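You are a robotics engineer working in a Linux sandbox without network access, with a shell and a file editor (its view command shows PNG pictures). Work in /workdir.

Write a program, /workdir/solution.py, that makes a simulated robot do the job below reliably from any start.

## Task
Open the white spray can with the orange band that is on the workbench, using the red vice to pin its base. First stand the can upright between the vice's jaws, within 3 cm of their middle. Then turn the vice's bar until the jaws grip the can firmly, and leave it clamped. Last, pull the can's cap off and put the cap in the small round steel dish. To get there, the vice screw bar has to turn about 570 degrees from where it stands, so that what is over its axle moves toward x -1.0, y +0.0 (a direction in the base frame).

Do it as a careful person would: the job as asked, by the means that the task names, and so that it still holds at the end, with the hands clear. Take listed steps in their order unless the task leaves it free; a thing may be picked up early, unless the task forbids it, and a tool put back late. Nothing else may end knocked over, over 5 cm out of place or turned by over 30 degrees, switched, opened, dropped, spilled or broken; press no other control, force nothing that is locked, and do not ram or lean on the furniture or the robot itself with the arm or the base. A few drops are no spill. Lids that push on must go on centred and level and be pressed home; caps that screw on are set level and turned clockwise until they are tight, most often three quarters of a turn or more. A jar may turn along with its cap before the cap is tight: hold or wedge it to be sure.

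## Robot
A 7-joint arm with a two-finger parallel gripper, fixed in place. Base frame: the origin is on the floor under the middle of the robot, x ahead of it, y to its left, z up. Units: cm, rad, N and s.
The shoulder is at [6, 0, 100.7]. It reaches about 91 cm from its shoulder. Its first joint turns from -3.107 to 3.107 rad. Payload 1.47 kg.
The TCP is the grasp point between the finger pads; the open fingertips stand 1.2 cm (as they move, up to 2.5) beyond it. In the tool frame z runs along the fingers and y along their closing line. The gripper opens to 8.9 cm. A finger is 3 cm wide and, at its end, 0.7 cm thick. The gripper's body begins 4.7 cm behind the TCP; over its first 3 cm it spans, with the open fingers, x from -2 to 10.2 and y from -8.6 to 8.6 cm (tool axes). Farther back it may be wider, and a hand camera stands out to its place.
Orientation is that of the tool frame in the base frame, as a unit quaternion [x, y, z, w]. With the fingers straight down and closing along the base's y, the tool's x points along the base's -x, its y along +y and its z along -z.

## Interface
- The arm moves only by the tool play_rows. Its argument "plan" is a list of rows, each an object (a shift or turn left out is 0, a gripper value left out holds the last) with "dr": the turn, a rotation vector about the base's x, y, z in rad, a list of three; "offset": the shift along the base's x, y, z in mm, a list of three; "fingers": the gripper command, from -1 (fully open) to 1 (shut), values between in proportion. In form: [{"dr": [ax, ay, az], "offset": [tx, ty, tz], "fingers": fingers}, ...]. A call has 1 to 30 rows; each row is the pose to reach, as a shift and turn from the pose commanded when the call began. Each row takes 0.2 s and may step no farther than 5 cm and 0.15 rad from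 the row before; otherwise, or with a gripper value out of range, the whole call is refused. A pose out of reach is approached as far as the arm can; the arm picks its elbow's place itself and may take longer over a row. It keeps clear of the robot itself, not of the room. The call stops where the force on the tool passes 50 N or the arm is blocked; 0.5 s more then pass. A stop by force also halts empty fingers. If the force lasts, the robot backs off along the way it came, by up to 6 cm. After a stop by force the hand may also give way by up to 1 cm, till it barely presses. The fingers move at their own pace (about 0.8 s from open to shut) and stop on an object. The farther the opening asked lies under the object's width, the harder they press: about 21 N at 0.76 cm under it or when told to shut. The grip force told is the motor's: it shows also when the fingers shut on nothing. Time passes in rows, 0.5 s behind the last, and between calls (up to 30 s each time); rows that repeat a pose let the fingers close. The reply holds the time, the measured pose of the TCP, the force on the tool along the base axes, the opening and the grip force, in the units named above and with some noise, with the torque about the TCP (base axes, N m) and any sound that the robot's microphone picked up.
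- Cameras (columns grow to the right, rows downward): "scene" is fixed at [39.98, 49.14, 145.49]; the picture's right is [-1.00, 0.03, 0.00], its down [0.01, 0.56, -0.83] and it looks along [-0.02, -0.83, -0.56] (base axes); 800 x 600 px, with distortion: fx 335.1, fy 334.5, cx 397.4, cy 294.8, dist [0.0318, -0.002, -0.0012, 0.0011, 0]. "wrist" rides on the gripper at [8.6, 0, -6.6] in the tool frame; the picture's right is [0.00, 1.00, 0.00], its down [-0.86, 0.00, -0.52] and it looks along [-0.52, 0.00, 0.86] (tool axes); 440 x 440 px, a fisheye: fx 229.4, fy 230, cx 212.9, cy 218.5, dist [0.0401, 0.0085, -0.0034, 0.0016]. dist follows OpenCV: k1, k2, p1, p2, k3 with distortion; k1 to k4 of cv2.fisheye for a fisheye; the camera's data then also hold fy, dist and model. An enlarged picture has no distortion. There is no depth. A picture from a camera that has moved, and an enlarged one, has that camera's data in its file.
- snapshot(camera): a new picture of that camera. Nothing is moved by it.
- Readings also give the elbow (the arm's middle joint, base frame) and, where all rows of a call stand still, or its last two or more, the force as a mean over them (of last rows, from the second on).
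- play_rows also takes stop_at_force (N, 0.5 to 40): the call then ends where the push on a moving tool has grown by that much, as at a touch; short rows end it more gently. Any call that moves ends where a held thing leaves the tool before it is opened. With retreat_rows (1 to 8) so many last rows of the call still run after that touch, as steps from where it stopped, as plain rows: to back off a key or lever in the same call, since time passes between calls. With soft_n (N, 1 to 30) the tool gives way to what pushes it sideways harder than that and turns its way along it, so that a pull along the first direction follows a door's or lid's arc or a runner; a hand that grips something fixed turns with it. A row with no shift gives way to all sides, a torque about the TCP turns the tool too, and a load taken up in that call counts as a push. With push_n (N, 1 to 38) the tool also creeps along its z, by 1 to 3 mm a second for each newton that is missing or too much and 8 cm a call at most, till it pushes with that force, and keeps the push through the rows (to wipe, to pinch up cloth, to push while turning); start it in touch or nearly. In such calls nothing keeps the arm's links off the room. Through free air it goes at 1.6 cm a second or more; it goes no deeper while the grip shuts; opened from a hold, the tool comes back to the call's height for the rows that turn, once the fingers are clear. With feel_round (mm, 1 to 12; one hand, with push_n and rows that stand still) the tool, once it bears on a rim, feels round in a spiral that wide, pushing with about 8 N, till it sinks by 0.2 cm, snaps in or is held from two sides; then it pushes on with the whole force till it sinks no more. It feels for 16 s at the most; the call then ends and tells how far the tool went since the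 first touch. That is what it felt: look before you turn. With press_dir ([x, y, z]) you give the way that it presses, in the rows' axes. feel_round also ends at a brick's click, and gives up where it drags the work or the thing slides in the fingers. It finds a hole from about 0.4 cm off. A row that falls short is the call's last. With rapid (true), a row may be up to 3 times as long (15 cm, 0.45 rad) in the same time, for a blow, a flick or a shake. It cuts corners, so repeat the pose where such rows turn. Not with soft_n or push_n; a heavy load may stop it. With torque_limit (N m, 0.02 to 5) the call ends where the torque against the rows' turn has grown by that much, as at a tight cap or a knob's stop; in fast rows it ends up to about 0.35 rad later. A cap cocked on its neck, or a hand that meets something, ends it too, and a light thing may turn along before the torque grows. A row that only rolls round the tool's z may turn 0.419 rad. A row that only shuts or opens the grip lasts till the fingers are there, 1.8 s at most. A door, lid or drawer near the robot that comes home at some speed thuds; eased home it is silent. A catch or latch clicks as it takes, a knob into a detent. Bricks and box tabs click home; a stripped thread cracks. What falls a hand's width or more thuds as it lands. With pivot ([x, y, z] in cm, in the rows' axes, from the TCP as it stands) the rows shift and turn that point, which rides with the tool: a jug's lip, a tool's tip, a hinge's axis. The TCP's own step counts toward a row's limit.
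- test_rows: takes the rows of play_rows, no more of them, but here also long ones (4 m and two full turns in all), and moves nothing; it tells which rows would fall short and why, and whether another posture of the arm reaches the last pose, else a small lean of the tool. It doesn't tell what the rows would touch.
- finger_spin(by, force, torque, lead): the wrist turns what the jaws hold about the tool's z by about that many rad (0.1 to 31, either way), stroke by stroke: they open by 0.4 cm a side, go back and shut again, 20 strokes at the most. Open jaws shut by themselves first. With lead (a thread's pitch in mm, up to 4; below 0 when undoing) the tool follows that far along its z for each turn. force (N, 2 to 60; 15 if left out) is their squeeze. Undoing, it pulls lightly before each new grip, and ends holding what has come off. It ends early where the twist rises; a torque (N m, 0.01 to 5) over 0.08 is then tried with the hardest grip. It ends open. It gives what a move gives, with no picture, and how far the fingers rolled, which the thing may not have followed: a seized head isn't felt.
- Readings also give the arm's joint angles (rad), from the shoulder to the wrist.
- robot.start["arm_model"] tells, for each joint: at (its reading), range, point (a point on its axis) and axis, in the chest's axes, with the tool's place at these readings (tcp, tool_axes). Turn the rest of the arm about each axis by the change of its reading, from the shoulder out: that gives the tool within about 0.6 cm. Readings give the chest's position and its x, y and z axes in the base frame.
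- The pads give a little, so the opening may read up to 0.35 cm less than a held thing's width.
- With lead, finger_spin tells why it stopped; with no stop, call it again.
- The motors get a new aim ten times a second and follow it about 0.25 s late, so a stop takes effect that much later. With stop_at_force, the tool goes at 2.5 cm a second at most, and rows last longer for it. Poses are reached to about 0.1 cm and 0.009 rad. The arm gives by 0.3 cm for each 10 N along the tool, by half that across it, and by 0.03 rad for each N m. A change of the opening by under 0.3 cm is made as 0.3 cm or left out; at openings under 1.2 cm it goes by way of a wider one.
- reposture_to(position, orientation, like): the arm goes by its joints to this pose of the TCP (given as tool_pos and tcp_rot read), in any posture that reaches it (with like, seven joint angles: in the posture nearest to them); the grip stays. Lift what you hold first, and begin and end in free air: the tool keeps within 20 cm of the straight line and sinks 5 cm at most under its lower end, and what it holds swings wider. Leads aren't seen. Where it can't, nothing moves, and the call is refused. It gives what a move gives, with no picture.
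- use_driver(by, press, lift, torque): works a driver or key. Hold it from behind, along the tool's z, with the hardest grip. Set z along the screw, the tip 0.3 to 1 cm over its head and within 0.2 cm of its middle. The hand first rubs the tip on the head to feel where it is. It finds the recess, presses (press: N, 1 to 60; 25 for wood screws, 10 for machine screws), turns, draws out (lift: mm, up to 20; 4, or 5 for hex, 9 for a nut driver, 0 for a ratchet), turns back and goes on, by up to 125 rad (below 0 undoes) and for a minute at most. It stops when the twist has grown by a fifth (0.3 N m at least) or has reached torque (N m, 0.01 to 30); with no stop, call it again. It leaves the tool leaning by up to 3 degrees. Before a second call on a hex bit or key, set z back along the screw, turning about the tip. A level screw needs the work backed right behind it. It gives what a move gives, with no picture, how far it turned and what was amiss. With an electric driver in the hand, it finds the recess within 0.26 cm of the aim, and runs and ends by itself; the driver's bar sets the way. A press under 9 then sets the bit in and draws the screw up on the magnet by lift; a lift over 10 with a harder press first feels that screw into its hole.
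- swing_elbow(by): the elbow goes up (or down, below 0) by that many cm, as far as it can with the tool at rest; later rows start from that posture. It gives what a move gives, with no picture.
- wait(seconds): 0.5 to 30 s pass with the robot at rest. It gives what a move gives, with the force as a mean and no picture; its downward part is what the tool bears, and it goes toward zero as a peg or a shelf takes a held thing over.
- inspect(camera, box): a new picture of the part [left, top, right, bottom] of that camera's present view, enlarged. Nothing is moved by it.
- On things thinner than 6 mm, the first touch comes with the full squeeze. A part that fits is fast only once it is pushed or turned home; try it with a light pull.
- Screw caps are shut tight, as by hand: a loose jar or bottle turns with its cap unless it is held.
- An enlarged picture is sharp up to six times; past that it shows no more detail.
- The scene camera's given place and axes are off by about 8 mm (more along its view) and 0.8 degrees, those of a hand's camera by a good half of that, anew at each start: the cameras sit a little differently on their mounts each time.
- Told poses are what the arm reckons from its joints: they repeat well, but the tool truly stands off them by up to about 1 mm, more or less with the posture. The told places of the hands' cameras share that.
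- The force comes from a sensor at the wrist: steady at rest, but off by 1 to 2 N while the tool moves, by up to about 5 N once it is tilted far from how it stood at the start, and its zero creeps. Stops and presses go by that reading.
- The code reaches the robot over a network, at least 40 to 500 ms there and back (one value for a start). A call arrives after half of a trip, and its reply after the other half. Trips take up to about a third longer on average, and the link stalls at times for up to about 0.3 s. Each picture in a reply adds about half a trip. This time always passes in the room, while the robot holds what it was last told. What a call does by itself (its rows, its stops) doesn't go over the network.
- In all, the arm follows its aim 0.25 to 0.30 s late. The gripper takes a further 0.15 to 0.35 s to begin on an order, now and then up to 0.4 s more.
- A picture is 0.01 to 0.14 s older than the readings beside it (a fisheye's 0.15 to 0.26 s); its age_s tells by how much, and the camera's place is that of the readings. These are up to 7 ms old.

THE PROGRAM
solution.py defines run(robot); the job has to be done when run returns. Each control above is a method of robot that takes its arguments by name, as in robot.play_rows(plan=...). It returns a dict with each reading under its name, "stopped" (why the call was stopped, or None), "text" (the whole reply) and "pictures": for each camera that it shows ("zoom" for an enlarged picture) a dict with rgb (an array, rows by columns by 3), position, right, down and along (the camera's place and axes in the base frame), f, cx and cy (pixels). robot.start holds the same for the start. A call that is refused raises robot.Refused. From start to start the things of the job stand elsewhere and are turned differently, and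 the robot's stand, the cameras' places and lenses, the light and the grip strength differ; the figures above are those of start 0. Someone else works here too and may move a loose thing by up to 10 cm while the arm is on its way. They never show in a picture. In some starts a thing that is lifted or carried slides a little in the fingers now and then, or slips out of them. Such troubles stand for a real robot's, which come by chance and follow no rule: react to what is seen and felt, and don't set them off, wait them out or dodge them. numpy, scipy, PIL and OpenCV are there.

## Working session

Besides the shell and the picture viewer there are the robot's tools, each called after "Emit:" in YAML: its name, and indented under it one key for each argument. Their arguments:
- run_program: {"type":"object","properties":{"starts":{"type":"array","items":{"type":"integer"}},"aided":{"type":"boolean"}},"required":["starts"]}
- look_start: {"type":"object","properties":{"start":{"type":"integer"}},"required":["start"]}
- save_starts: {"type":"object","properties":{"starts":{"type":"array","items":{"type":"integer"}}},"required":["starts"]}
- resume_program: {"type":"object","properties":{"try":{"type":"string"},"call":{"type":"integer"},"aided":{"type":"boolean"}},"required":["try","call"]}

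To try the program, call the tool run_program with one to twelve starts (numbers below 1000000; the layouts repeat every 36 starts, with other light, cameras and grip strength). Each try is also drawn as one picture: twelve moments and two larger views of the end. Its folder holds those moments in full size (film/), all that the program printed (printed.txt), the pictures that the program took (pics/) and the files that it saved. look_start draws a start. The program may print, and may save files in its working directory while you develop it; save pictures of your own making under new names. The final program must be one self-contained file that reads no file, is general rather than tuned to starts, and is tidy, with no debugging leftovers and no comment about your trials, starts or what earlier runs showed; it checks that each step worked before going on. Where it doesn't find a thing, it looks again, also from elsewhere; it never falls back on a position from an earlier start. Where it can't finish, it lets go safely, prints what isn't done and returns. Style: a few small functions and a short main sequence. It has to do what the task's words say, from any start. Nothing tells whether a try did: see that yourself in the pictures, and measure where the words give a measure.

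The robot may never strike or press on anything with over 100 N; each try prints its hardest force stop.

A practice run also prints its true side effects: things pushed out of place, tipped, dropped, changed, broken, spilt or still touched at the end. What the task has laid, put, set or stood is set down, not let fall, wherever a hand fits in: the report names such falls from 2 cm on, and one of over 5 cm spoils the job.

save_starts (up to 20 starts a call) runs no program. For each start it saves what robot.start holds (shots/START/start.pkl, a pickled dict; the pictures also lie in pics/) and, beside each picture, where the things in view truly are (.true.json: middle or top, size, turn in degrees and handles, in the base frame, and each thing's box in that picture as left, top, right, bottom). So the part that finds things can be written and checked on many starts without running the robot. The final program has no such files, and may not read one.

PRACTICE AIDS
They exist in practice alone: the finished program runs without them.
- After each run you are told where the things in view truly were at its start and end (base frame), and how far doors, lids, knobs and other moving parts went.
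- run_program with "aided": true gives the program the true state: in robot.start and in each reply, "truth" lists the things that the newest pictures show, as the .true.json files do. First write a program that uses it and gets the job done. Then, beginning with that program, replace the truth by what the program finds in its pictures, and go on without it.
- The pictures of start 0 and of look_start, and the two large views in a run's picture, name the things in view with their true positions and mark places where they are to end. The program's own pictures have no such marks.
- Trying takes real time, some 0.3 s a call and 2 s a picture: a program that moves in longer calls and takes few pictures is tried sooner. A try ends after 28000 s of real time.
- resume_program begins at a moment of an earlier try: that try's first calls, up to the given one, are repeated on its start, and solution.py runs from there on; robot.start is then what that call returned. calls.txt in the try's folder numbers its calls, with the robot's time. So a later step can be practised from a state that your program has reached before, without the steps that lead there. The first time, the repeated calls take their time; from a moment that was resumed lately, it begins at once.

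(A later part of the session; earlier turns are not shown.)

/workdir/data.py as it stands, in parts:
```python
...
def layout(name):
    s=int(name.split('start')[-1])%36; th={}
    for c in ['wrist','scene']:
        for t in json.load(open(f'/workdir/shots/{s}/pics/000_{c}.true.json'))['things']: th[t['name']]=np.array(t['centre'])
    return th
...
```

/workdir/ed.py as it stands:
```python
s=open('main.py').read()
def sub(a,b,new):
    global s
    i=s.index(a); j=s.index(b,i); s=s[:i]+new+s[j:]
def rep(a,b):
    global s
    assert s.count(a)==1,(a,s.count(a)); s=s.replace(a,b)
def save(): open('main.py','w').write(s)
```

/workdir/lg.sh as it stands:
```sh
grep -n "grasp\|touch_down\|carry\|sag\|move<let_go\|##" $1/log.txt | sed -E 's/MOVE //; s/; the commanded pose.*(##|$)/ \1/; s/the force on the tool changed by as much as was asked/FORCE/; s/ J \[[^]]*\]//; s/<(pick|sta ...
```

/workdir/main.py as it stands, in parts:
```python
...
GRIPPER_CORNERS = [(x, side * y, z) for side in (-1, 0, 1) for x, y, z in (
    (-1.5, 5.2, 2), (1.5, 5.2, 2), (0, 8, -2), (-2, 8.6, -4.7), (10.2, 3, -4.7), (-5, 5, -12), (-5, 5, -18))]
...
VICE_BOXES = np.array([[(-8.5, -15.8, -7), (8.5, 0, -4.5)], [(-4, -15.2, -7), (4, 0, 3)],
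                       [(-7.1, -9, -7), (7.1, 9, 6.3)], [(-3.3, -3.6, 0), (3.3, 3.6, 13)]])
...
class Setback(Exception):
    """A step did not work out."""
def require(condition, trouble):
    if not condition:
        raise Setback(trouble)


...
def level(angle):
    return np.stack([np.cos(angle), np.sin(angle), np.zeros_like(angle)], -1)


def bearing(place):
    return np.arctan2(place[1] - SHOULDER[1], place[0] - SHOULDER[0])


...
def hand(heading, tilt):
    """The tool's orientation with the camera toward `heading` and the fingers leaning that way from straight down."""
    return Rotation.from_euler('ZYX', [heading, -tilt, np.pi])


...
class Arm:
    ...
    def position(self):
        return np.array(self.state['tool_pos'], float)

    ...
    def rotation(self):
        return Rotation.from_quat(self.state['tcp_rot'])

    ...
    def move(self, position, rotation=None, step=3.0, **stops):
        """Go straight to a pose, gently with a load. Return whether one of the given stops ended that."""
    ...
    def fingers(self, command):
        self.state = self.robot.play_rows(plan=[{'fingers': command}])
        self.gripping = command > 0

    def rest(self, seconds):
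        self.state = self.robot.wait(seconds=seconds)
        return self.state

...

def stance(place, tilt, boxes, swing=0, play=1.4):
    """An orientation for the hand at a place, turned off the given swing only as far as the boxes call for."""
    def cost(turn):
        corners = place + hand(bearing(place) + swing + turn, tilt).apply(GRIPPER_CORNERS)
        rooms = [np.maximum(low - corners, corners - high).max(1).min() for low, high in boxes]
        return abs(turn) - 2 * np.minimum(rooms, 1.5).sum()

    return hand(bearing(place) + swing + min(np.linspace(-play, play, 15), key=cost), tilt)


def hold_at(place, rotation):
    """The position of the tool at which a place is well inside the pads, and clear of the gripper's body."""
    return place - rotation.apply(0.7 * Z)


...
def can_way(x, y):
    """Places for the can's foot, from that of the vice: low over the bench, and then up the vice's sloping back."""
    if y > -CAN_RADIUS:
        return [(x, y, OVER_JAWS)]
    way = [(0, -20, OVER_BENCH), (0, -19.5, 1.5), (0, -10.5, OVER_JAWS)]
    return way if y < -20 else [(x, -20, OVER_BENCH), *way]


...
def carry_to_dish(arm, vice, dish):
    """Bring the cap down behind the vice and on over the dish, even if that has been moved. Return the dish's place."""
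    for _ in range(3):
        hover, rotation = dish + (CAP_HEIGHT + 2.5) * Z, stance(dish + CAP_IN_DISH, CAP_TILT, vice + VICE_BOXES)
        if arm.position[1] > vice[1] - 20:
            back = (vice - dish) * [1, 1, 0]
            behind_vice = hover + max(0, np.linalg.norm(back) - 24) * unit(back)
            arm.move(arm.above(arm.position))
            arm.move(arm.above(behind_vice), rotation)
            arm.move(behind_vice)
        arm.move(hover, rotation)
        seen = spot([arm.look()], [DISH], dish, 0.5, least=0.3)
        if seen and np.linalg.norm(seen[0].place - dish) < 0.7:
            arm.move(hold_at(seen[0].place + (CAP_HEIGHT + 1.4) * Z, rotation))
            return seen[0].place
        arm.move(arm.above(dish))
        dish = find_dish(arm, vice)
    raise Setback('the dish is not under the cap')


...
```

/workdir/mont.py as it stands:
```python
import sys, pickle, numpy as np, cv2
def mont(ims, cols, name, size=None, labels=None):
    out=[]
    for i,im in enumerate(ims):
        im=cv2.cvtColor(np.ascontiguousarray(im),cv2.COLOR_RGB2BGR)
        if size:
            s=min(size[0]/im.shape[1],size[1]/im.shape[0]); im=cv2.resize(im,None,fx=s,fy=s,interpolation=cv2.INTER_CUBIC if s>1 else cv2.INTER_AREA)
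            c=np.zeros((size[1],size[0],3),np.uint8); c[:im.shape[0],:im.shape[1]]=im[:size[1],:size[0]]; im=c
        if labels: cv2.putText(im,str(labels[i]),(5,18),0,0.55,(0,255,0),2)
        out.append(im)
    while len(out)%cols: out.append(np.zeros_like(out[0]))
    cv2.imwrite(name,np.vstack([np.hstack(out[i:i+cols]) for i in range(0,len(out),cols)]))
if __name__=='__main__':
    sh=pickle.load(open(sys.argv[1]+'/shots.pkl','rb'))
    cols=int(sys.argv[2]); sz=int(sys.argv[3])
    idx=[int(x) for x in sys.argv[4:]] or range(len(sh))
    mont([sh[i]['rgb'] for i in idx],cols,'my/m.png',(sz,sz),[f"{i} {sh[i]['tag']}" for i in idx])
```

View /workdir/runs/024_start131/film.png

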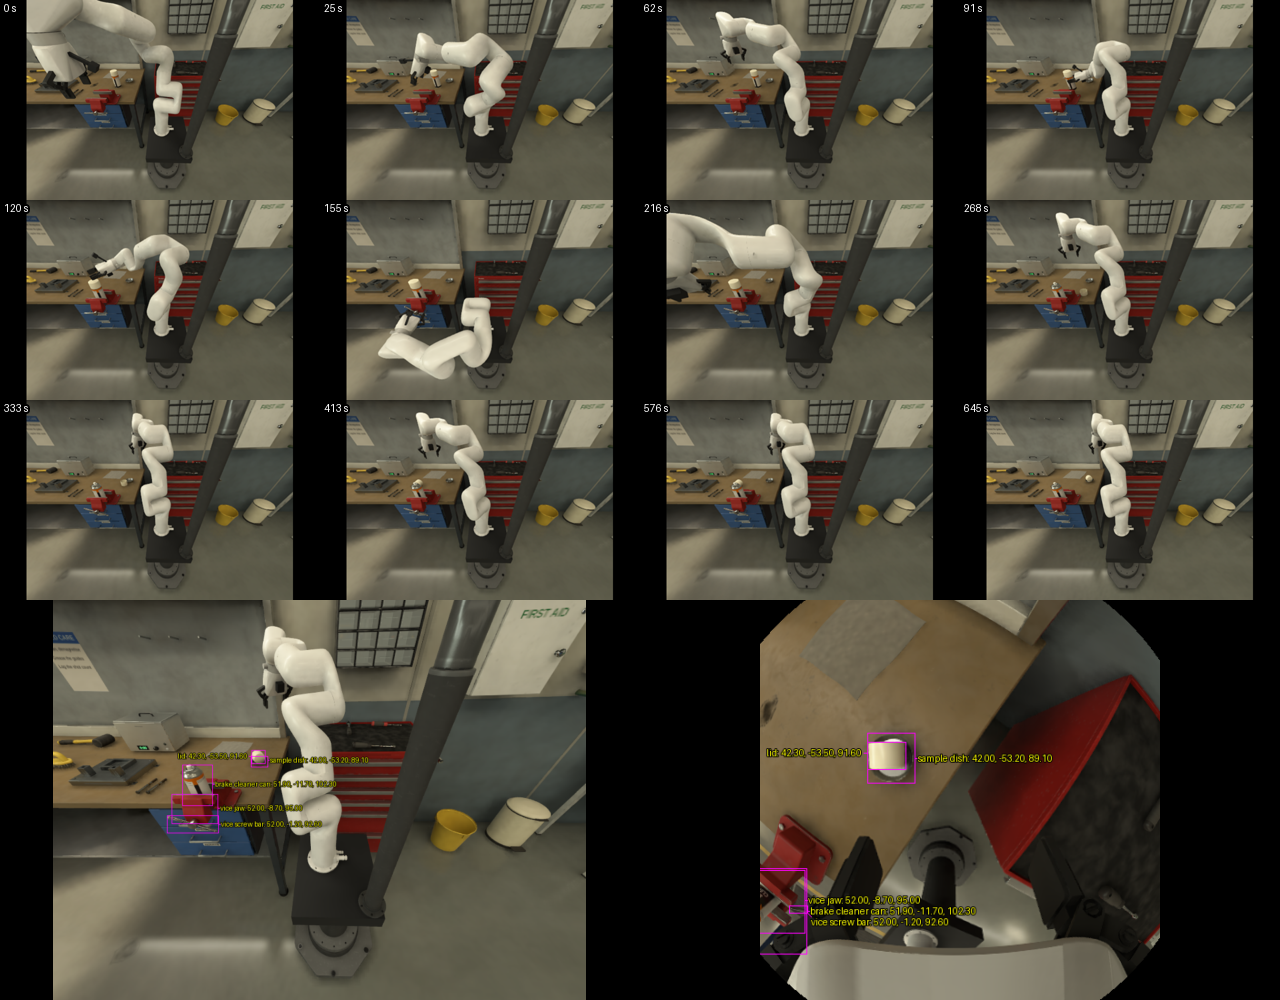

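```bash
cd /workdir && cat runs/021_start122/printed.txt; grep -n "SPOT.*grey\|WEIGHT\|##\|stopped" runs/021_start122/log.txt | sed -E 's/MOVE //; s/; the commanded pose.*(##|$)/ \1/; s/ J \[[^]]*\]//; s/the force on the tool changed by as much as was asked/FORCE/' | cut -c1-230; sh lg.sh runs/021_start122 | head -14; python3 -c "
from data import layout
print(layout('021_start122'))"; cat main.py devwrap.py > solution.py; sed -n 40,48p runs/011_start116/calls.txt
```

```text
faked white [ 1.54 -1.44  0.  ]
stand_can: the can has slid far down in the fingers
faked grey [ 2.13 -1.89  0.  ]
Done: the can is clamped in the vice and its cap is in the dish.
19:WEIGHT 1.40
23:move<touch_down<let_go t 74.5 p [46.6, -37.98, 102.79] F [3.3, -0.5, -2.1] T [0.02, -0.17, 0.12] w 6.51 27.5 stopped in row 14: FORCE 
37:WEIGHT 2.20
42:move<touch_down<seat_can<stand_can t 139.8 p [46.6, -6.67, 104.13] F [1.5, -1.2, -1.4] T [0.15, -0.04, 0.26] w 6.49 27.1 stopped in row 30: FORCE 
71:roll<drive_bar<tighten<clamp_can t 220.7 p [47.04, 4.38, 92.53] F [1.2, 2.2, -1.4] T [-0.18, -0.02, -0.18] w 8.88 0.0 stopped in row 4: the torque grew by the amount asked 
102:SPOT survey<find<find<find_dish Upright-grey pics [22] around [ 47.28 -28.26  90.26] 35 0 -> [ 40.01 -26.24  90.26] 0.98 cpu 0.4
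105:SPOT find<find<find_dish<move_cap Upright-grey pics [23, 24] around [ 40.01 -26.24  90.26] 6 0 -> [ 39.98 -26.21  90.26] 0.88 cpu 0.0
113:move<grasp<pick<pick t 284.1 p [46.74, -6.54, 115.49] F [0.3, 0.6, -0.7] T [-0.08, 0.03, -0.05] w 6.51 27.6 None ##heard: pop
114:WEIGHT 0.80
119:SPOT carry_to_dish<move_cap Upright-grey pics [27] around [ 42.12 -28.1   90.26] 0.5 0 ->  cpu 0.0
122:SPOT survey<find<find<find_dish Upright-grey pics [28] around [ 47.25 -28.24  90.26] 35 0 ->  cpu 0.4
124:SPOT survey<find<find<find_dish Upright-grey pics [29] around [ 61.93 -38.22  90.26] 35 0 ->  cpu 0.4
126:SPOT survey<find<find<find_dish Upright-grey pics [30] around [ 34.18 -19.22  90.26] 35 0 -> [ 39.95 -26.24  90.26] 0.96 cpu 0.4
129:SPOT find<find<find_dish<carry_to_dish Upright-grey pics [31, 32] around [ 39.95 -26.24  90.26] 6 0 -> [ 39.97 -26.21  90.26] 0.90 cpu 0.1
134:SPOT carry_to_dish<move_cap Upright-grey pics [33] around [ 39.97 -26.21  90.26] 0.5 0 -> [ 39.9  -26.34  90.26] 0.58 cpu 0.0
136:move<touch_down<move_cap t 336.2 p [39.88, -26.17, 92.81] F [-0.2, -0.7, 0.3] T [-0.15, 0.04, 0.0] w 6.49 26.5 stopped in row 17: FORCE 
142:SPOT holds_cap<move_cap Upright-grey pics [34, 35] around [ 39.9  -26.34  90.26] 0.5 0 -> [ 39.92 -25.99  90.26] 0.77 cpu 0.0
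17:move<grasp t 51.2 p [46.6, -38.04, 97.61] F [2.1, -0.4, -2.0] T [0.05, -0.21, 0.08] w 8.88 0.1 None
18:move<grasp t 55.5 p [46.61, -38.0, 101.66] F [2.5, -0.5, -3.8] T [0.04, -0.14, 0.1] w 6.51 27.6 None
20:move<carry_can t 62.2 p [46.42, -26.38, 103.66] F [2.3, -0.7, -3.7] T [0.09, -0.1, 0.17] w 6.51 28.0 None
21:move<let_go t 66.0 p [46.4, -26.43, 106.19] F [1.9, -0.6, -4.2] T [0.11, -0.2, 0.14] w 6.51 27.9 None
22:move<let_go t 71.2 p [46.53, -38.03, 106.02] F [2.2, -0.4, -3.9] T [0.04, -0.15, 0.08] w 6.51 27.4 None
23:move<touch_down<let_go t 74.5 p [46.6, -37.98, 102.79] F [3.3, -0.5, -2.1] T [0.02, -0.17, 0.12] w 6.51 27.5 stopped in row 14: FORCE 
35:move<grasp t 106.4 p [47.48, -37.86, 97.57] F [2.5, -0.6, -1.7] T [0.05, -0.15, 0.13] w 8.88 0.0 None
36:move<grasp t 111.1 p [47.55, -37.83, 101.66] F [2.7, -1.2, -4.1] T [0.07, -0.18, 0.21] w 6.51 27.1 None
38:move<carry_can t 117.5 p [46.5, -26.34, 101.76] F [2.0, -0.4, -4.3] T [0.11, -0.22, 0.13] w 6.51 27.6 None
39:move<carry_can t 120.9 p [46.39, -25.97, 105.68] F [2.5, -0.8, -4.4] T [0.13, -0.22, 0.21] w 6.49 27.5 None
40:move<carry_can t 127.2 p [46.51, -17.03, 112.74] F [1.8, -1.2, -3.6] T [0.14, -0.11, 0.27] w 6.49 27.7 None
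41:move<carry_can<seat_can t 133.2 p [46.6, -6.63, 112.47] F [2.8, -1.5, -4.3] T [0.26, -0.11, 0.42] w 6.49 27.2 None
42:move<touch_down<seat_can t 139.8 p [46.6, -6.67, 104.13] F [1.5, -1.2, -1.4] T [0.15, -0.04, 0.26] w 6.49 27.1 stopped in row 30: FORCE 
112:move<grasp t 279.6 p [46.7, -6.52, 111.5] F [0.9, 0.1, -0.6] T [-0.02, 0.1, -0.02] w 8.88 0.1 None
{'brake cleaner can': array([ 47. , -38. ,  96.1]), 'vice jaw': array([47. , -2.8, 95. ]), 'vice screw bar': array([47. ,  4.7, 92.6]), 'sample dish': array([ 40.8, -26.8,  89.1])}
40 67.9 s play_rows
41 69.8 s play_rows
42 70.6 s play_rows
43 71.6 s play_rows
44 73.2 s play_rows
45 74.3 s wait
46 74.3 s snapshot
47 78.1 s play_rows
48 79.2 s wait
```

```bash
cd /workdir && cat > t11.py <<'EOF'
from main import *
from data import layout
np.set_printoptions(precision=1,suppress=True)
o=[]
for s in range(36):
    L=layout(f'000_start{s}')
    if 'sample dish' not in L or 'brake cleaner can' not in L: print(s,'missing'); continue
    v=L['vice jaw']+[0,-3.4,-.8]; c=L['brake cleaner can']-v; d=L['sample dish']-v
    w=[c[:2]]+[np.array(p[:2]) for p in can_way(*c[:2]) if p[2]<0]
    P=np.vstack([np.linspace(a,b,50) for a,b in zip(w,w[1:])]) if len(w)>1 else c[None,:2]
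    o.append((round(np.linalg.norm(P-d[:2],axis=1).min(),1),s,c[:2],d[:2]))
for x in sorted(o,key=lambda x:x[0]): print(*x)
EOF
python3 t11.py
```

```text
0.4 1 [  0.  -31.8] [ -0.4 -20.9]
6.2 14 [  0.  -31.8] [ -6.2 -20.6]
11.2 9 [  0.  -31.8] [-11.2 -25. ]
11.7 35 [ -1.4 -36.1] [-13.1 -37. ]
12.0 16 [  0.  -31.8] [-12.  -29.4]
12.6 12 [  0.  -31.8] [-12.6 -29.8]
13.5 3 [  0.  -31.8] [-13.5 -21.4]
14.1 23 [  0.  -31.8] [ -9.9 -41.8]
14.6 29 [  0.  -31.8] [ -8.5 -43.7]
14.7 11 [  0.  -31.8] [-14.  -15.5]
14.8 18 [ -0.8 -39.5] [-13.6 -46.9]
15.0 22 [  0.  -31.8] [-15.  -24.4]
15.4 15 [  0.  -31.8] [-12.9 -40.2]
15.5 27 [ -1.4 -30.5] [ -7.5 -44.8]
15.6 30 [ -1.6 -34.5] [-15.9 -22.1]
15.7 8 [  0.  -31.8] [ -9.8 -44.1]
15.9 21 [  0.  -31.8] [-14.4 -13.2]
15.9 24 [ -1.4 -38.5] [-16.  -44.8]
15.9 34 [  0.  -31.8] [-15.6 -35.1]
16.1 28 [  0.  -31.8] [-15.1 -37.3]
16.4 31 [  0.  -31.8] [-16.4 -30.4]
16.8 0 [ -0.6 -28.2] [-16.6 -17.2]
16.8 6 [  0.  -31.8] [-13.1 -42.3]
17.0 7 [ -1.6 -22.9] [-14.9 -11.9]
17.2 19 [  0.  -31.8] [-10.3 -45.6]
17.3 10 [  0.  -31.8] [-16.5 -37. ]
18.0 20 [  0.  -31.8] [-18.  -18.9]
18.0 25 [  0.  -31.8] [-17.2 -37.2]
18.3 4 [  0.  -31.8] [-17.6 -15.1]
19.0 33 [  0.  -31.8] [-18.4 -15.3]
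21.6 26 [  0.  -31.8] [-13.5 -48.6]
21.8 13 [  0.  -31.8] [-13.4 -49. ]
21.9 5 [  0.  -31.8] [-14.8 -47.9]
22.6 32 [  0.  -31.8] [-14.1 -49.5]
22.9 2 [  0.  -31.8] [-16.2 -48. ]
23.1 17 [  0.  -31.8] [-12.5 -51.2]
```

Emit:
resume_program:
  try: "011_start116"
  call: 45
  aided: true

```text
refused: try: one of 019_start126, 019_start127, 019_start125, 019_start121, 020_start123, 021_start115, 021_start128, 021_start122, 021_start131, 022_start131, 023_start131, 024_start131
```

```bash
cd /workdir && cat > e4.py <<'EOF'
from ed import *
sub('def stance(', 'def hold_at(', '''def clearances(points, boxes):
    """How far the points stay outside each of the boxes."""
    return [np.maximum(low - points, points - high).max(1).min() for low, high in boxes]


def stance(place, tilt, boxes, swing=0, play=1.4):
    """An orientation for the hand at a place, turned off the given swing only as far as the boxes call for."""
    def cost(turn):
        corners = place + hand(bearing(place) + swing + turn, tilt).apply(GRIPPER_CORNERS)
        return abs(turn) - 2 * np.minimum(clearances(corners, boxes), 1.5).sum()

    return hand(bearing(place) + swing + min(np.linspace(-play, play, 15), key=cost), tilt)


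''')
rep("        if arm.position[1] > vice[1] - 20:\n", "        if min(clearances(np.linspace(arm.position, hover), vice + VICE_BOXES)) < 9:\n")
s2=None
save()
EOF
python3 e4.py && sed -i 's/behind_vice/beside_vice/g; s/Bring the cap down behind the vice/Bring the cap down beside the vice/' main.py && cat > dropcan.py <<'EOF'

_carry, _n = carry_can, [0]
def carry_can(arm, foot):
    _n[0] += 1
    k = int(abs(arm.mount[0]) * 1e5) % 2
    if _n[0] == 1 and k == 0:
        a = np.random.default_rng(int(abs(arm.mount[1]) * 1e5)).uniform(-2.6, -0.5)
        arm.move(arm.position + Z, Rotation.from_rotvec(0.55 * level(a + np.pi / 2)) * arm.rotation)
        arm.fingers(-1); arm.move(arm.position - arm.rotation.apply(9 * Z) + 3 * Z); arm.rest(3)
        print('toppled toward', a, [(x['name'], x['centre']) for x in arm.robot.snapshot(camera='scene')['truth'] if 'can' in x['name']])
        raise Setback('test drop')
    if _n[0] == 3 and k == 1:
        _carry(arm, foot + [0, -5, -3.7]); arm.fingers(-0.8); arm.rest(1); arm.fingers(1); print('let slip over the ramp', arm.state['grip_width'], [(x['name'], x['centre']) for x in arm.robot.snapshot(camera='scene')['truth'] if 'can' in x['name']])
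        require(arm.holding, 'test drop')
    return _carry(arm, foot)
EOF
cat main.py devwrap.py dropcan.py > solution.py && python3 -c "import ast;ast.parse(open('solution.py').read());print('ok')"
```

```text
ok
```

Emit:
run_program:
  starts: [109,113,117,124,125,126]
  aided: true

```text
start 109: the program ran to its end; ended at 438 s after 222 calls; force stops 0; side effects: none; picture: runs/025_start109/film.png
truly, at the start (base frame, cm): brake cleaner can middle [47.0, -33.0, 96.1], turned 0.0 degrees; vice jaw middle [47.0, 2.2, 95.0], slid to 7.2 (shut 0.0, open 8.0); vice screw bar middle [47.0, 9.7, 92.6], turned to 4320.0 degrees (shut 0.0, open 200.0); sample dish middle [46.6, -22.1, 89.1], turned -173.0 degrees; lid middle [47.0, -33.0, 103.3], turned 0.0 degrees
truly, at the end (base frame, cm): brake cleaner can middle [47.1, -1.7, 102.3], turned 63.0 degrees; vice jaw middle [47.0, 1.3, 95.0], slid to 6.26 (shut 0.0, open 8.0); vice screw bar middle [47.0, 8.8, 92.6], turned to 3753.3 degrees (shut 0.0, open 200.0); sample dish middle [47.1, -21.3, 89.1], turned -178.0 degrees; lid middle [47.1, -21.3, 90.7], turned -8.0 degrees
truly, parts that move: vice jaw slides from 0 (shut) to 80 (open) mm: 72 at the start, 62.6 to 72 on the way, 62.6 at the end; vice screw bar turns from 0 (shut) to 200 (open) degrees: 4320 at the start, 3753.2 to 4320 on the way, 3753.3 at the end; keys drawer slides from 0 (shut) to 408 (open) mm: 0 at the start, 0 to 0 on the way, 0 at the end; springs drawer slides from 0 (shut) to 408 (open) mm: 0 at the start, 0 to 0 on the way, 0 at the end; inserts drawer slides from 0 (shut) to 408 (open) mm: 0 at the start, 0 to 0 on the way, 0 at the end
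toppled toward -1.7684346466084926 [('brake cleaner can', [45.3, -31.2, 96.7])]
stand_can: test drop
stand_can: the fingers met something on the way down
stand_can: the fingers met something on the way down
Done: the can is clamped in the vice and its cap is in the dish.

start 113: the program ran to its end; ended at 296 s after 172 calls; force stops 0; side effects: none; picture: runs/025_start113/film.png
truly, at the start (base frame, cm): brake cleaner can middle [47.0, -33.0, 96.1], turned 0.0 degrees; vice jaw middle [47.0, 2.2, 95.0], slid to 7.2 (shut 0.0, open 8.0); vice screw bar middle [47.0, 9.7, 92.6], turned to 4320.0 degrees (shut 0.0, open 200.0); sample dish middle [32.2, -49.1, 89.1], turned -72.0 degrees; lid middle [47.0, -33.0, 103.3], turned 0.0 degrees
truly, at the end (base frame, cm): brake cleaner can middle [46.9, -1.7, 102.3], turned 63.0 degrees; vice jaw middle [47.0, 1.3, 95.0], slid to 6.26 (shut 0.0, open 8.0); vice screw bar middle [47.0, 8.8, 92.6], turned to 3753.3 degrees (shut 0.0, open 200.0); sample dish middle [32.2, -49.2, 89.1], turned -72.0 degrees; lid middle [32.2, -49.2, 90.7], turned 4.0 degrees; bottom left small parts cabinet drawer middle [-10.4, -76.0, 132.9], slid to 0.0 (shut 0.0, open 12.5); third left small parts cabinet drawer middle [-10.4, -76.0, 140.2], slid to 0.0 (shut 0.0, open 12.5)
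truly, parts that move: vice jaw slides from 0 (shut) to 80 (open) mm: 72 at the start, 62.6 to 72 on the way, 62.6 at the end; vice screw bar turns from 0 (shut) to 200 (open) degrees: 4320 at the start, 3753.3 to 4320 on the way, 3753.3 at the end; keys drawer slides from 0 (shut) to 408 (open) mm: 0 at the start, 0 to 0 on the way, 0 at the end; springs drawer slides from 0 (shut) to 408 (open) mm: 0 at the start, 0 to 0 on the way, 0 at the end; bottom left small parts cabinet drawer slides from 0 (shut) to 125 (open) mm: 0 at the start, 0 to 0 on the way, 0 at the end; third left small parts cabinet drawer slides from 0 (shut) to 125 (open) mm: 0 at the start, 0 to 0 on the way, 0 at the end
let slip over the ramp 0.0 [('brake cleaner can', [45.3, -22.3, 96.1])]
stand_can: test drop
Done: the can is clamped in the vice and its cap is in the dish.

start 117: the program ran to its end; ended at 331 s after 183 calls; force stops 0; side effects: none; picture: runs/025_start117/film.png
truly, at the start (base frame, cm): brake cleaner can middle [47.0, -43.0, 96.1], turned 0.0 degrees; vice jaw middle [47.0, -7.8, 95.0], slid to 7.2 (shut 0.0, open 8.0); vice screw bar middle [47.0, -0.3, 92.6], turned to 4320.0 degrees (shut 0.0, open 200.0); sample dish middle [35.8, -36.2, 89.1], turned -168.0 degrees; lid middle [47.0, -43.0, 103.3], turned 0.0 degrees
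truly, at the end (base frame, cm): brake cleaner can middle [47.0, -11.7, 102.3], turned 45.0 degrees; vice jaw middle [47.0, -8.7, 95.0], slid to 6.26 (shut 0.0, open 8.0); vice screw bar middle [47.0, -1.2, 92.6], turned to 3753.9 degrees (shut 0.0, open 200.0); sample dish middle [35.8, -36.2, 89.1], turned -168.0 degrees; lid middle [35.9, -36.3, 90.7], turned 10.0 degrees
truly, parts that move: vice jaw slides from 0 (shut) to 80 (open) mm: 72 at the start, 62.6 to 72 on the way, 62.6 at the end; vice screw bar turns from 0 (shut) to 200 (open) degrees: 4320 at the start, 3753.9 to 4320 on the way, 3753.9 at the end; keys drawer slides from 0 (shut) to 408 (open) mm: 0 at the start, 0 to 0 on the way, 0 at the end; springs drawer slides from 0 (shut) to 408 (open) mm: 0 at the start, 0 to 0 on the way, 0 at the end
let slip over the ramp 0.0 [('brake cleaner can', [47.5, -35.2, 96.1])]
stand_can: test drop
Done: the can is clamped in the vice and its cap is in the dish.

start 124: the program ran to its end; ended at 509 s after 270 calls; force stops 0; side effects: none; picture: runs/025_start124/film.png
truly, at the start (base frame, cm): brake cleaner can middle [47.0, -33.0, 96.1], turned 0.0 degrees; vice jaw middle [47.0, 2.2, 95.0], slid to 7.2 (shut 0.0, open 8.0); vice screw bar middle [47.0, 9.7, 92.6], turned to 4320.0 degrees (shut 0.0, open 200.0); sample dish middle [35.0, -30.6, 89.1], turned 162.0 degrees; lid middle [47.0, -33.0, 103.3], turned 0.0 degrees
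truly, at the end (base frame, cm): brake cleaner can middle [47.0, -1.7, 102.3], turned -27.0 degrees; vice jaw middle [47.0, 1.3, 95.0], slid to 6.26 (shut 0.0, open 8.0); vice screw bar middle [47.0, 8.8, 92.6], turned to 3753.6 degrees (shut 0.0, open 200.0); sample dish middle [34.3, -30.8, 89.1], turned 161.0 degrees; lid middle [34.3, -30.7, 90.7], turned -81.0 degrees
truly, parts that move: vice jaw slides from 0 (shut) to 80 (open) mm: 72 at the start, 62.6 to 72 on the way, 62.6 at the end; vice screw bar turns from 0 (shut) to 200 (open) degrees: 4320 at the start, 3753.6 to 4320 on the way, 3753.6 at the end; keys drawer slides from 0 (shut) to 408 (open) mm: 0 at the start, 0 to 0 on the way, 0 at the end; springs drawer slides from 0 (shut) to 408 (open) mm: 0 at the start, 0 to 0 on the way, 0 at the end; inserts drawer slides from 0 (shut) to 408 (open) mm: 0 at the start, 0 to 0 on the way, 0 at the end
toppled toward -0.6564846874055648 [('brake cleaner can', [42.1, -29.1, 96.1])]
stand_can: test drop
stand_can: the can catches on something
stand_can: the can had fallen over
Done: the can is clamped in the vice and its cap is in the dish.

start 125: the program ran to its end; ended at 344 s after 184 calls; force stops 0; side effects: none; picture: runs/025_start125/film.png
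truly, at the start (base frame, cm): brake cleaner can middle [57.0, -38.0, 96.1], turned 0.0 degrees; vice jaw middle [57.0, -2.8, 95.0], slid to 7.2 (shut 0.0, open 8.0); vice screw bar middle [57.0, 4.7, 92.6], turned to 4320.0 degrees (shut 0.0, open 200.0); sample dish middle [44.5, -57.4, 89.1], turned -111.0 degrees
truly, at the end (base frame, cm): brake cleaner can middle [56.7, -6.7, 102.3], turned 99.0 degrees; vice jaw middle [57.0, -3.7, 95.0], slid to 6.26 (shut 0.0, open 8.0); vice screw bar middle [57.0, 3.8, 92.6], turned to 3753.0 degrees (shut 0.0, open 200.0); sample dish middle [44.5, -57.4, 89.1], turned -111.0 degrees; lid middle [44.6, -57.5, 90.7], turned 50.0 degrees; bottom left small parts cabinet drawer middle [-0.5, -81.0, 132.9], slid to 0.0 (shut 0.0, open 12.5); third left small parts cabinet drawer middle [-0.5, -81.0, 140.2], slid to 0.0 (shut 0.0, open 12.5)
truly, parts that move: vice jaw slides from 0 (shut) to 80 (open) mm: 72 at the start, 62.6 to 72 on the way, 62.6 at the end; vice screw bar turns from 0 (shut) to 200 (open) degrees: 4320 at the start, 3753 to 4320 on the way, 3753 at the end; keys drawer slides from 0 (shut) to 408 (open) mm: 0 at the start, 0 to 0 on the way, 0 at the end; springs drawer slides from 0 (shut) to 408 (open) mm: 0 at the start, 0 to 0 on the way, 0 at the end; bottom left small parts cabinet drawer slides from 0 (shut) to 125 (open) mm: 0 at the start, 0 to 0 on the way, 0 at the end; third left small parts cabinet drawer slides from 0 (shut) to 125 (open) mm: 0 at the start, 0 to 0 on the way, 0 at the end
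toppled toward -2.159182157724502 [('brake cleaner can', [56.4, -36.3, 96.1])]
stand_can: test drop
Done: the can is clamped in the vice and its cap is in the dish.

start 126: the program ran to its end; ended at 336 s after 177 calls; force stops 0; side effects: none; picture: runs/025_start126/film.png
truly, at the start (base frame, cm): brake cleaner can middle [51.2, -45.7, 96.1], turned 90.0 degrees; vice jaw middle [52.0, -2.8, 95.0], slid to 7.2 (shut 0.0, open 8.0); vice screw bar middle [52.0, 4.7, 92.6], turned to 4320.0 degrees (shut 0.0, open 200.0); sample dish middle [38.4, -53.1, 89.1], turned 140.0 degrees
truly, at the end (base frame, cm): brake cleaner can middle [51.9, -6.7, 102.3], turned 117.0 degrees; vice jaw middle [52.0, -3.7, 95.0], slid to 6.26 (shut 0.0, open 8.0); vice screw bar middle [52.0, 3.8, 92.6], turned to 3753.9 degrees (shut 0.0, open 200.0); sample dish middle [38.4, -53.1, 89.1], turned 140.0 degrees; lid middle [38.4, -53.1, 90.7], turned 66.0 degrees
truly, parts that move: vice jaw slides from 0 (shut) to 80 (open) mm: 72 at the start, 62.6 to 72 on the way, 62.6 at the end; vice screw bar turns from 0 (shut) to 200 (open) degrees: 4320 at the start, 3753.9 to 4320 on the way, 3753.9 at the end; keys drawer slides from 0 (shut) to 408 (open) mm: 0 at the start, 0 to 0 on the way, 0 at the end; springs drawer slides from 0 (shut) to 408 (open) mm: 0 at the start, 0 to 0 on the way, 0 at the end
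toppled toward -2.0952710965952397 [('brake cleaner can', [53.0, -40.5, 96.1])]
stand_can: test drop
Done: the can is clamped in the vice and its cap is in the dish.
```

```bash
cd /workdir && cp main.py solution.py && for s in 124 109; do echo == $s; grep -n "grasp\|touch_down\|carry_can\|let_go\|##\|WEIGHT\|SPOT pick\|SPOT find" runs/025_start$s/log.txt | sed -E 's/MOVE //; s/; the commanded pose.*(##|$)/ \1/; s/the force on the tool changed by as much as was asked/FORCE/; s/ J \[[^]]*\]//; s/Upright-white //' | cut -c1-210 | head -42; done
```

```text
== 124
12:SPOT find<stand_can pics [6, 7] around [ 47.02 -33.06 105.5 ] 6 3.1 -> [ 47.05 -33.06 105.73] 0.90 cpu 0.2
15:SPOT pick<pick<stand_can pics [8] around [ 47.05 -33.06 105.73] 1 0.5 -> [ 47.12 -33.09 105.47] 0.90 cpu 0.0
17:move<grasp<pick<pick t 53.5 p [46.43, -33.29, 97.54] F [-0.9, 0.0, -0.6] T [-0.02, -0.14, -0.04] w 8.89 0.0 None
18:move<grasp<pick<pick t 58.5 p [46.53, -33.22, 101.6] F [-0.7, -0.2, -2.9] T [0.0, -0.15, -0.01] w 6.51 24.9 None
19:WEIGHT 2.00
20:move<carry_can<stand_can t 60.3 p [46.51, -33.2, 102.66] F [-0.4, -0.1, -2.5] T [-0.03, -0.13, -0.02] w 6.51 25.1 None
21:move<carry_can<stand_can t 63.1 p [39.3, -36.17, 110.12] F [-0.3, -0.2, -0.3] T [0.0, -0.09, 0.0] w 8.85 0.1 None
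22:release<let_go t 72.2 p [39.29, -36.17, 119.17] F [-0.2, -0.1, -0.4] T [0.0, -0.1, -0.01] w 8.85 0.0 None
23:move<release<let_go t 75.8 p [39.34, -36.16, 119.17] F [0.0, 0.4, -0.5] T [-0.06, -0.02, -0.03] w 8.85 0.1 None
28:SPOT find<stand_can pics [10, 11] around [ 42.17 -29.13 105.54] 6 3.1 -> [ 42.17 -29.15 105.74] 0.92 cpu 0.2
31:SPOT pick<pick<stand_can pics [12] around [ 42.17 -29.15 105.74] 1 0.5 -> [ 42.22 -29.14 105.49] 0.90 cpu 0.0
33:move<grasp<pick<pick t 100.1 p [41.56, -29.3, 97.58] F [-0.8, -0.1, -0.7] T [-0.01, -0.16, -0.03] w 8.85 0.1 None
34:move<grasp<pick<pick t 105.1 p [41.49, -29.35, 101.63] F [-0.7, -0.1, -2.9] T [-0.01, -0.16, -0.02] w 6.51 24.6 None
35:WEIGHT 2.50
36:move<carry_can<carry_can<stand_can t 110.5 p [45.46, -23.23, 101.74] F [-0.9, 0.0, -0.3] T [0.06, -0.12, 0.04] w 6.55 23.8 stopped in row 17: FORCE 
37:move<let_go t 113.3 p [45.37, -23.24, 104.17] F [-0.7, -0.4, -2.7] T [0.0, -0.13, 0.0] w 6.55 24.9 None
38:move<let_go t 117.0 p [41.58, -29.37, 104.26] F [-0.7, -0.1, -2.9] T [-0.01, -0.17, -0.01] w 6.55 24.3 None
39:move<touch_down<let_go t 118.3 p [41.62, -29.31, 103.98] F [-0.6, 0.0, -0.8] T [-0.03, -0.1, -0.03] w 6.55 24.3 stopped in row 3: FORCE 
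40:release<let_go t 122.8 p [41.55, -29.24, 116.01] F [-0.8, -0.2, -0.5] T [-0.02, -0.14, -0.01] w 7.76 0.1 None
41:move<release<let_go t 126.6 p [41.54, -29.31, 119.12] F [-0.1, 0.1, -0.1] T [-0.04, -0.03, -0.03] w 8.85 0.0 None
64:SPOT find<right_can<stand_can Lying-grey pics [24, 25] around [ 63.68 -21.46  91.16] 6 0 -> [ 63.68 -21.47  91.16] 0.83 [0.94 0.34 0.  ] cpu 1.4
67:move<grasp<right_can<stand_can t 214.8 p [58.7, -23.27, 91.86] F [0.1, 0.1, 0.3] T [0.0, -0.01, 0.0] w 8.85 0.1 None
68:move<grasp<right_can<stand_can t 219.7 p [58.72, -23.37, 95.82] F [0.0, 0.0, -2.3] T [0.03, -0.09, 0.0] w 6.55 25.4 None
72:move<touch_down<right_can<stand_can t 237.1 p [37.58, -46.1, 100.33] F [-1.5, 1.4, -1.1] T [-0.23, -0.19, 0.11] w 6.55 24.9 stopped in row 24: FORCE 
75:release<let_go t 249.5 p [37.63, -46.11, 119.14] F [-0.3, 0.9, -0.1] T [-0.12, -0.06, -0.01] w 8.89 0.0 None
76:move<release<let_go t 251.3 p [37.63, -46.11, 119.14] F [-0.4, 1.0, -0.2] T [-0.13, -0.07, -0.03] w 8.89 0.1 None
81:SPOT find<stand_can pics [28, 29] around [ 38.34 -46.19 106.27] 6 3.1 -> [ 38.14 -46.66 105.71] 0.90 cpu 0.2
84:SPOT pick<pick<stand_can pics [30] around [ 38.14 -46.66 105.71] 1 0.5 -> [ 38.11 -46.7  105.57] 0.98 cpu 0.0
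86:move<grasp<pick<pick t 277.1 p [37.47, -46.7, 97.63] F [-0.9, 0.4, -0.9] T [-0.05, -0.2, -0.07] w 8.89 0.1 None
87:move<grasp<pick<pick t 282.1 p [37.43, -46.64, 101.78] F [-0.7, 0.8, -3.1] T [-0.05, -0.2, -0.11] w 6.55 24.8 None
88:WEIGHT 2.40
89:move<carry_can<carry_can<stand_can t 295.6 p [46.49, -21.52, 101.73] F [-0.6, -0.2, -2.4] T [-0.02, -0.09, -0.03] w 6.55 24.6 None
90:move<carry_can<carry_can<stand_can t 299.4 p [46.45, -21.05, 105.68] F [-0.5, -0.1, -2.6] T [-0.02, -0.11, -0.05] w 6.55 24.9 None
91:move<carry_can<carry_can<stand_can t 305.9 p [46.52, -12.14, 112.11] F [-0.4, -0.2, -2.6] T [0.0, -0.1, -0.04] w 6.55 24.6 None
92:move<carry_can<carry_can<seat_can t 312.1 p [46.59, -1.81, 112.11] F [0.0, -1.0, -2.2] T [-0.03, -0.03, 0.06] w 6.55 24.0 None
93:move<touch_down<seat_can<stand_can t 318.8 p [46.71, -1.77, 103.95] F [0.1, -0.5, -0.3] T [-0.07, -0.01, 0.03] w 6.55 24.2 stopped in row 30: FORCE 
157:SPOT find<find_dish<move_cap Upright-grey pics [39, 40] around [ 34.49 -30.73  90.16] 6 0 -> [ 34.33 -30.8   90.16] 1.00 cpu 0.0
162:SPOT pick<pick<take_cap<move_cap pics [42] around [ 47.09  -1.71 111.65] 1 0.5 -> [ 46.96  -1.74 111.74] 0.94 cpu 0.0
164:move<grasp<pick<pick t 471.8 p [46.69, -1.73, 111.36] F [0.0, 1.0, 0.0] T [-0.14, -0.02, -0.06] w 8.89 0.1 None
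165:move<grasp<pick<pick t 476.9 p [46.74, -1.77, 115.27] F [-0.1, 1.0, -0.4] T [-0.14, -0.04, -0.07] w 6.59 25.2 None ##heard: pop
166:WEIGHT 0.40
173:move<touch_down<move_cap t 494.1 p [34.15, -30.65, 92.59] F [-0.6, 0.9, 0.5] T [-0.14, -0.12, -0.02] w 6.47 22.6 stopped in row 17: FORCE 
== 109
12:SPOT find<stand_can pics [6, 7] around [ 47.   -32.85 105.73] 6 3.1 -> [ 47.   -32.88 105.87] 0.96 cpu 0.2
15:SPOT pick<pick<stand_can pics [8] around [ 47.   -32.88 105.87] 1 0.5 -> [ 47.09 -32.86 105.56] 0.92 cpu 0.0
17:move<grasp<pick<pick t 61.2 p [46.41, -33.04, 97.7] F [0.5, 0.0, -0.3] T [0.05, 0.0, -0.04] w 8.88 0.0 None
18:move<grasp<pick<pick t 66.3 p [46.46, -32.98, 101.69] F [0.5, 0.0, -2.2] T [0.04, 0.01, -0.05] w 6.56 27.6 None
19:WEIGHT 1.80
20:move<carry_can<stand_can t 68.2 p [46.46, -32.95, 102.63] F [0.1, -0.2, -2.6] T [0.03, -0.01, -0.03] w 6.56 27.4 None
21:move<carry_can<stand_can t 71.7 p [37.71, -35.26, 105.29] F [0.7, -0.2, -0.5] T [0.07, -0.04, -0.01] w 8.84 0.0 None
22:release<let_go t 82.4 p [37.78, -35.24, 117.27] F [0.4, 0.0, -0.5] T [0.06, -0.04, -0.05] w 8.84 0.1 None
23:move<release<let_go t 87.5 p [37.76, -35.34, 119.33] F [-0.4, -0.1, -0.2] T [0.03, -0.06, 0.01] w 8.84 0.0 None
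28:SPOT find<stand_can pics [10, 11] around [ 44.96 -32.97 107.56] 6 3.1 -> [ 44.86 -33.6  105.71] 0.65 cpu 0.2
31:SPOT pick<pick<stand_can pics [12] around [ 44.86 -33.6  105.71] 1 0.5 -> [ 44.85 -33.78 105.45] 0.79 cpu 0.0
33:move<grasp<pick<pick t 116.0 p [44.16, -33.94, 99.3] F [0.7, -0.2, 0.2] T [0.09, 0.0, 0.0] w 8.88 0.1 stopped in row 4: FORCE 
34:release<let_go t 122.5 p [44.17, -33.93, 111.34] F [0.5, -0.1, -0.1] T [0.05, 0.03, -0.02] w 8.84 0.0 None
35:move<release<let_go t 126.3 p [44.12, -33.95, 119.28] F [0.1, -0.1, 0.2] T [0.04, 0.03, -0.01] w 8.84 0.0 None
40:SPOT find<stand_can pics [14, 15] around [ 45.02 -33.01 107.55] 6 3.1 -> [ 44.94 -33.63 105.78] 0.60 cpu 0.2
43:SPOT pick<pick<stand_can pics [16] around [ 44.94 -33.63 105.78] 1 0.5 -> [ 44.99 -33.82 105.46] 0.79 cpu 0.0
45:move<grasp<pick<pick t 155.0 p [44.33, -33.89, 98.48] F [0.6, 0.1, -1.2] T [0.11, -0.04, 0.01] w 8.88 1.0 stopped in row 4: FORCE 
46:release<let_go t 161.3 p [44.3, -33.91, 110.54] F [0.2, 0.0, -0.6] T [0.05, -0.04, -0.05] w 8.84 0.0 None
47:move<release<let_go t 165.2 p [44.36, -33.92, 119.37] F [0.3, 0.2, -0.3] T [0.0, 0.02, -0.02] w 8.84 0.1 None
52:SPOT find<stand_can pics [18, 19] around [ 45.95 -28.94 105.45] 6 3.1 -> [ 45.98 -28.92 105.92] 0.98 cpu 0.2
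55:SPOT pick<pick<stand_can pics [20] around [ 45.98 -28.92 105.92] 1 0.5 -> [ 46.05 -28.91 105.54] 0.88 cpu 0.0
57:move<grasp<pick<pick t 195.3 p [45.4, -29.13, 97.64] F [0.4, -0.1, -0.5] T [0.07, -0.03, -0.03] w 8.84 0.0 None
58:move<grasp<pick<pick t 200.6 p [45.39, -29.08, 101.72] F [0.4, 0.0, -2.6] T [0.06, -0.02, -0.05] w 6.52 26.4 None
59:WEIGHT 1.90
60:move<carry_can<carry_can<stand_can t 206.7 p [46.36, -21.42, 102.05] F [0.3, 0.1, -2.7] T [0.07, -0.02, -0.04] w 6.52 27.0 None
61:move<carry_can<carry_can<stand_can t 211.4 p [46.33, -20.95, 106.37] F [0.4, 0.0, -2.4] T [0.06, 0.02, -0.03] w 6.52 26.4 None
62:move<carry_can<carry_can<stand_can t 218.7 p [46.48, -11.99, 112.72] F [0.1, -0.3, -2.6] T [0.08, 0.0, -0.01] w 6.52 26.6 None
63:move<carry_can<carry_can<seat_can t 225.8 p [46.38, -1.58, 112.91] F [0.5, 0.0, -2.6] T [0.07, 0.03, 0.03] w 6.52 26.6 None
64:move<touch_down<seat_can<stand_can t 232.7 p [46.59, -1.67, 104.51] F [0.5, 0.2, -0.5] T [0.04, 0.02, -0.02] w 6.52 26.6 stopped in row 30: FORCE 
126:SPOT find<find_dish<move_cap Upright-grey pics [29, 30] around [ 47.02 -20.85  90.29] 6 0 -> [ 46.93 -21.05  90.29] 0.85 cpu 0.0
131:SPOT pick<pick<take_cap<move_cap pics [32] around [ 47.05  -1.58 111.81] 1 0.5 -> [ 47.02  -1.56 111.98] 1.00 cpu 0.0
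133:move<grasp<pick<pick t 398.5 p [46.79, -1.57, 111.63] F [-0.4, 0.0, -0.2] T [0.02, -0.07, -0.02] w 8.88 0.1 None
134:move<grasp<pick<pick t 403.4 p [46.76, -1.54, 115.55] F [-0.1, -0.1, -0.5] T [0.03, -0.03, -0.02] w 6.6 28.1 None ##heard: pop
135:WEIGHT 0.90
142:move<touch_down<move_cap t 420.8 p [47.06, -20.98, 92.87] F [-0.5, -0.4, 0.1] T [0.03, -0.09, 0.01] w 6.6 27.8 stopped in row 16: FORCE 
```

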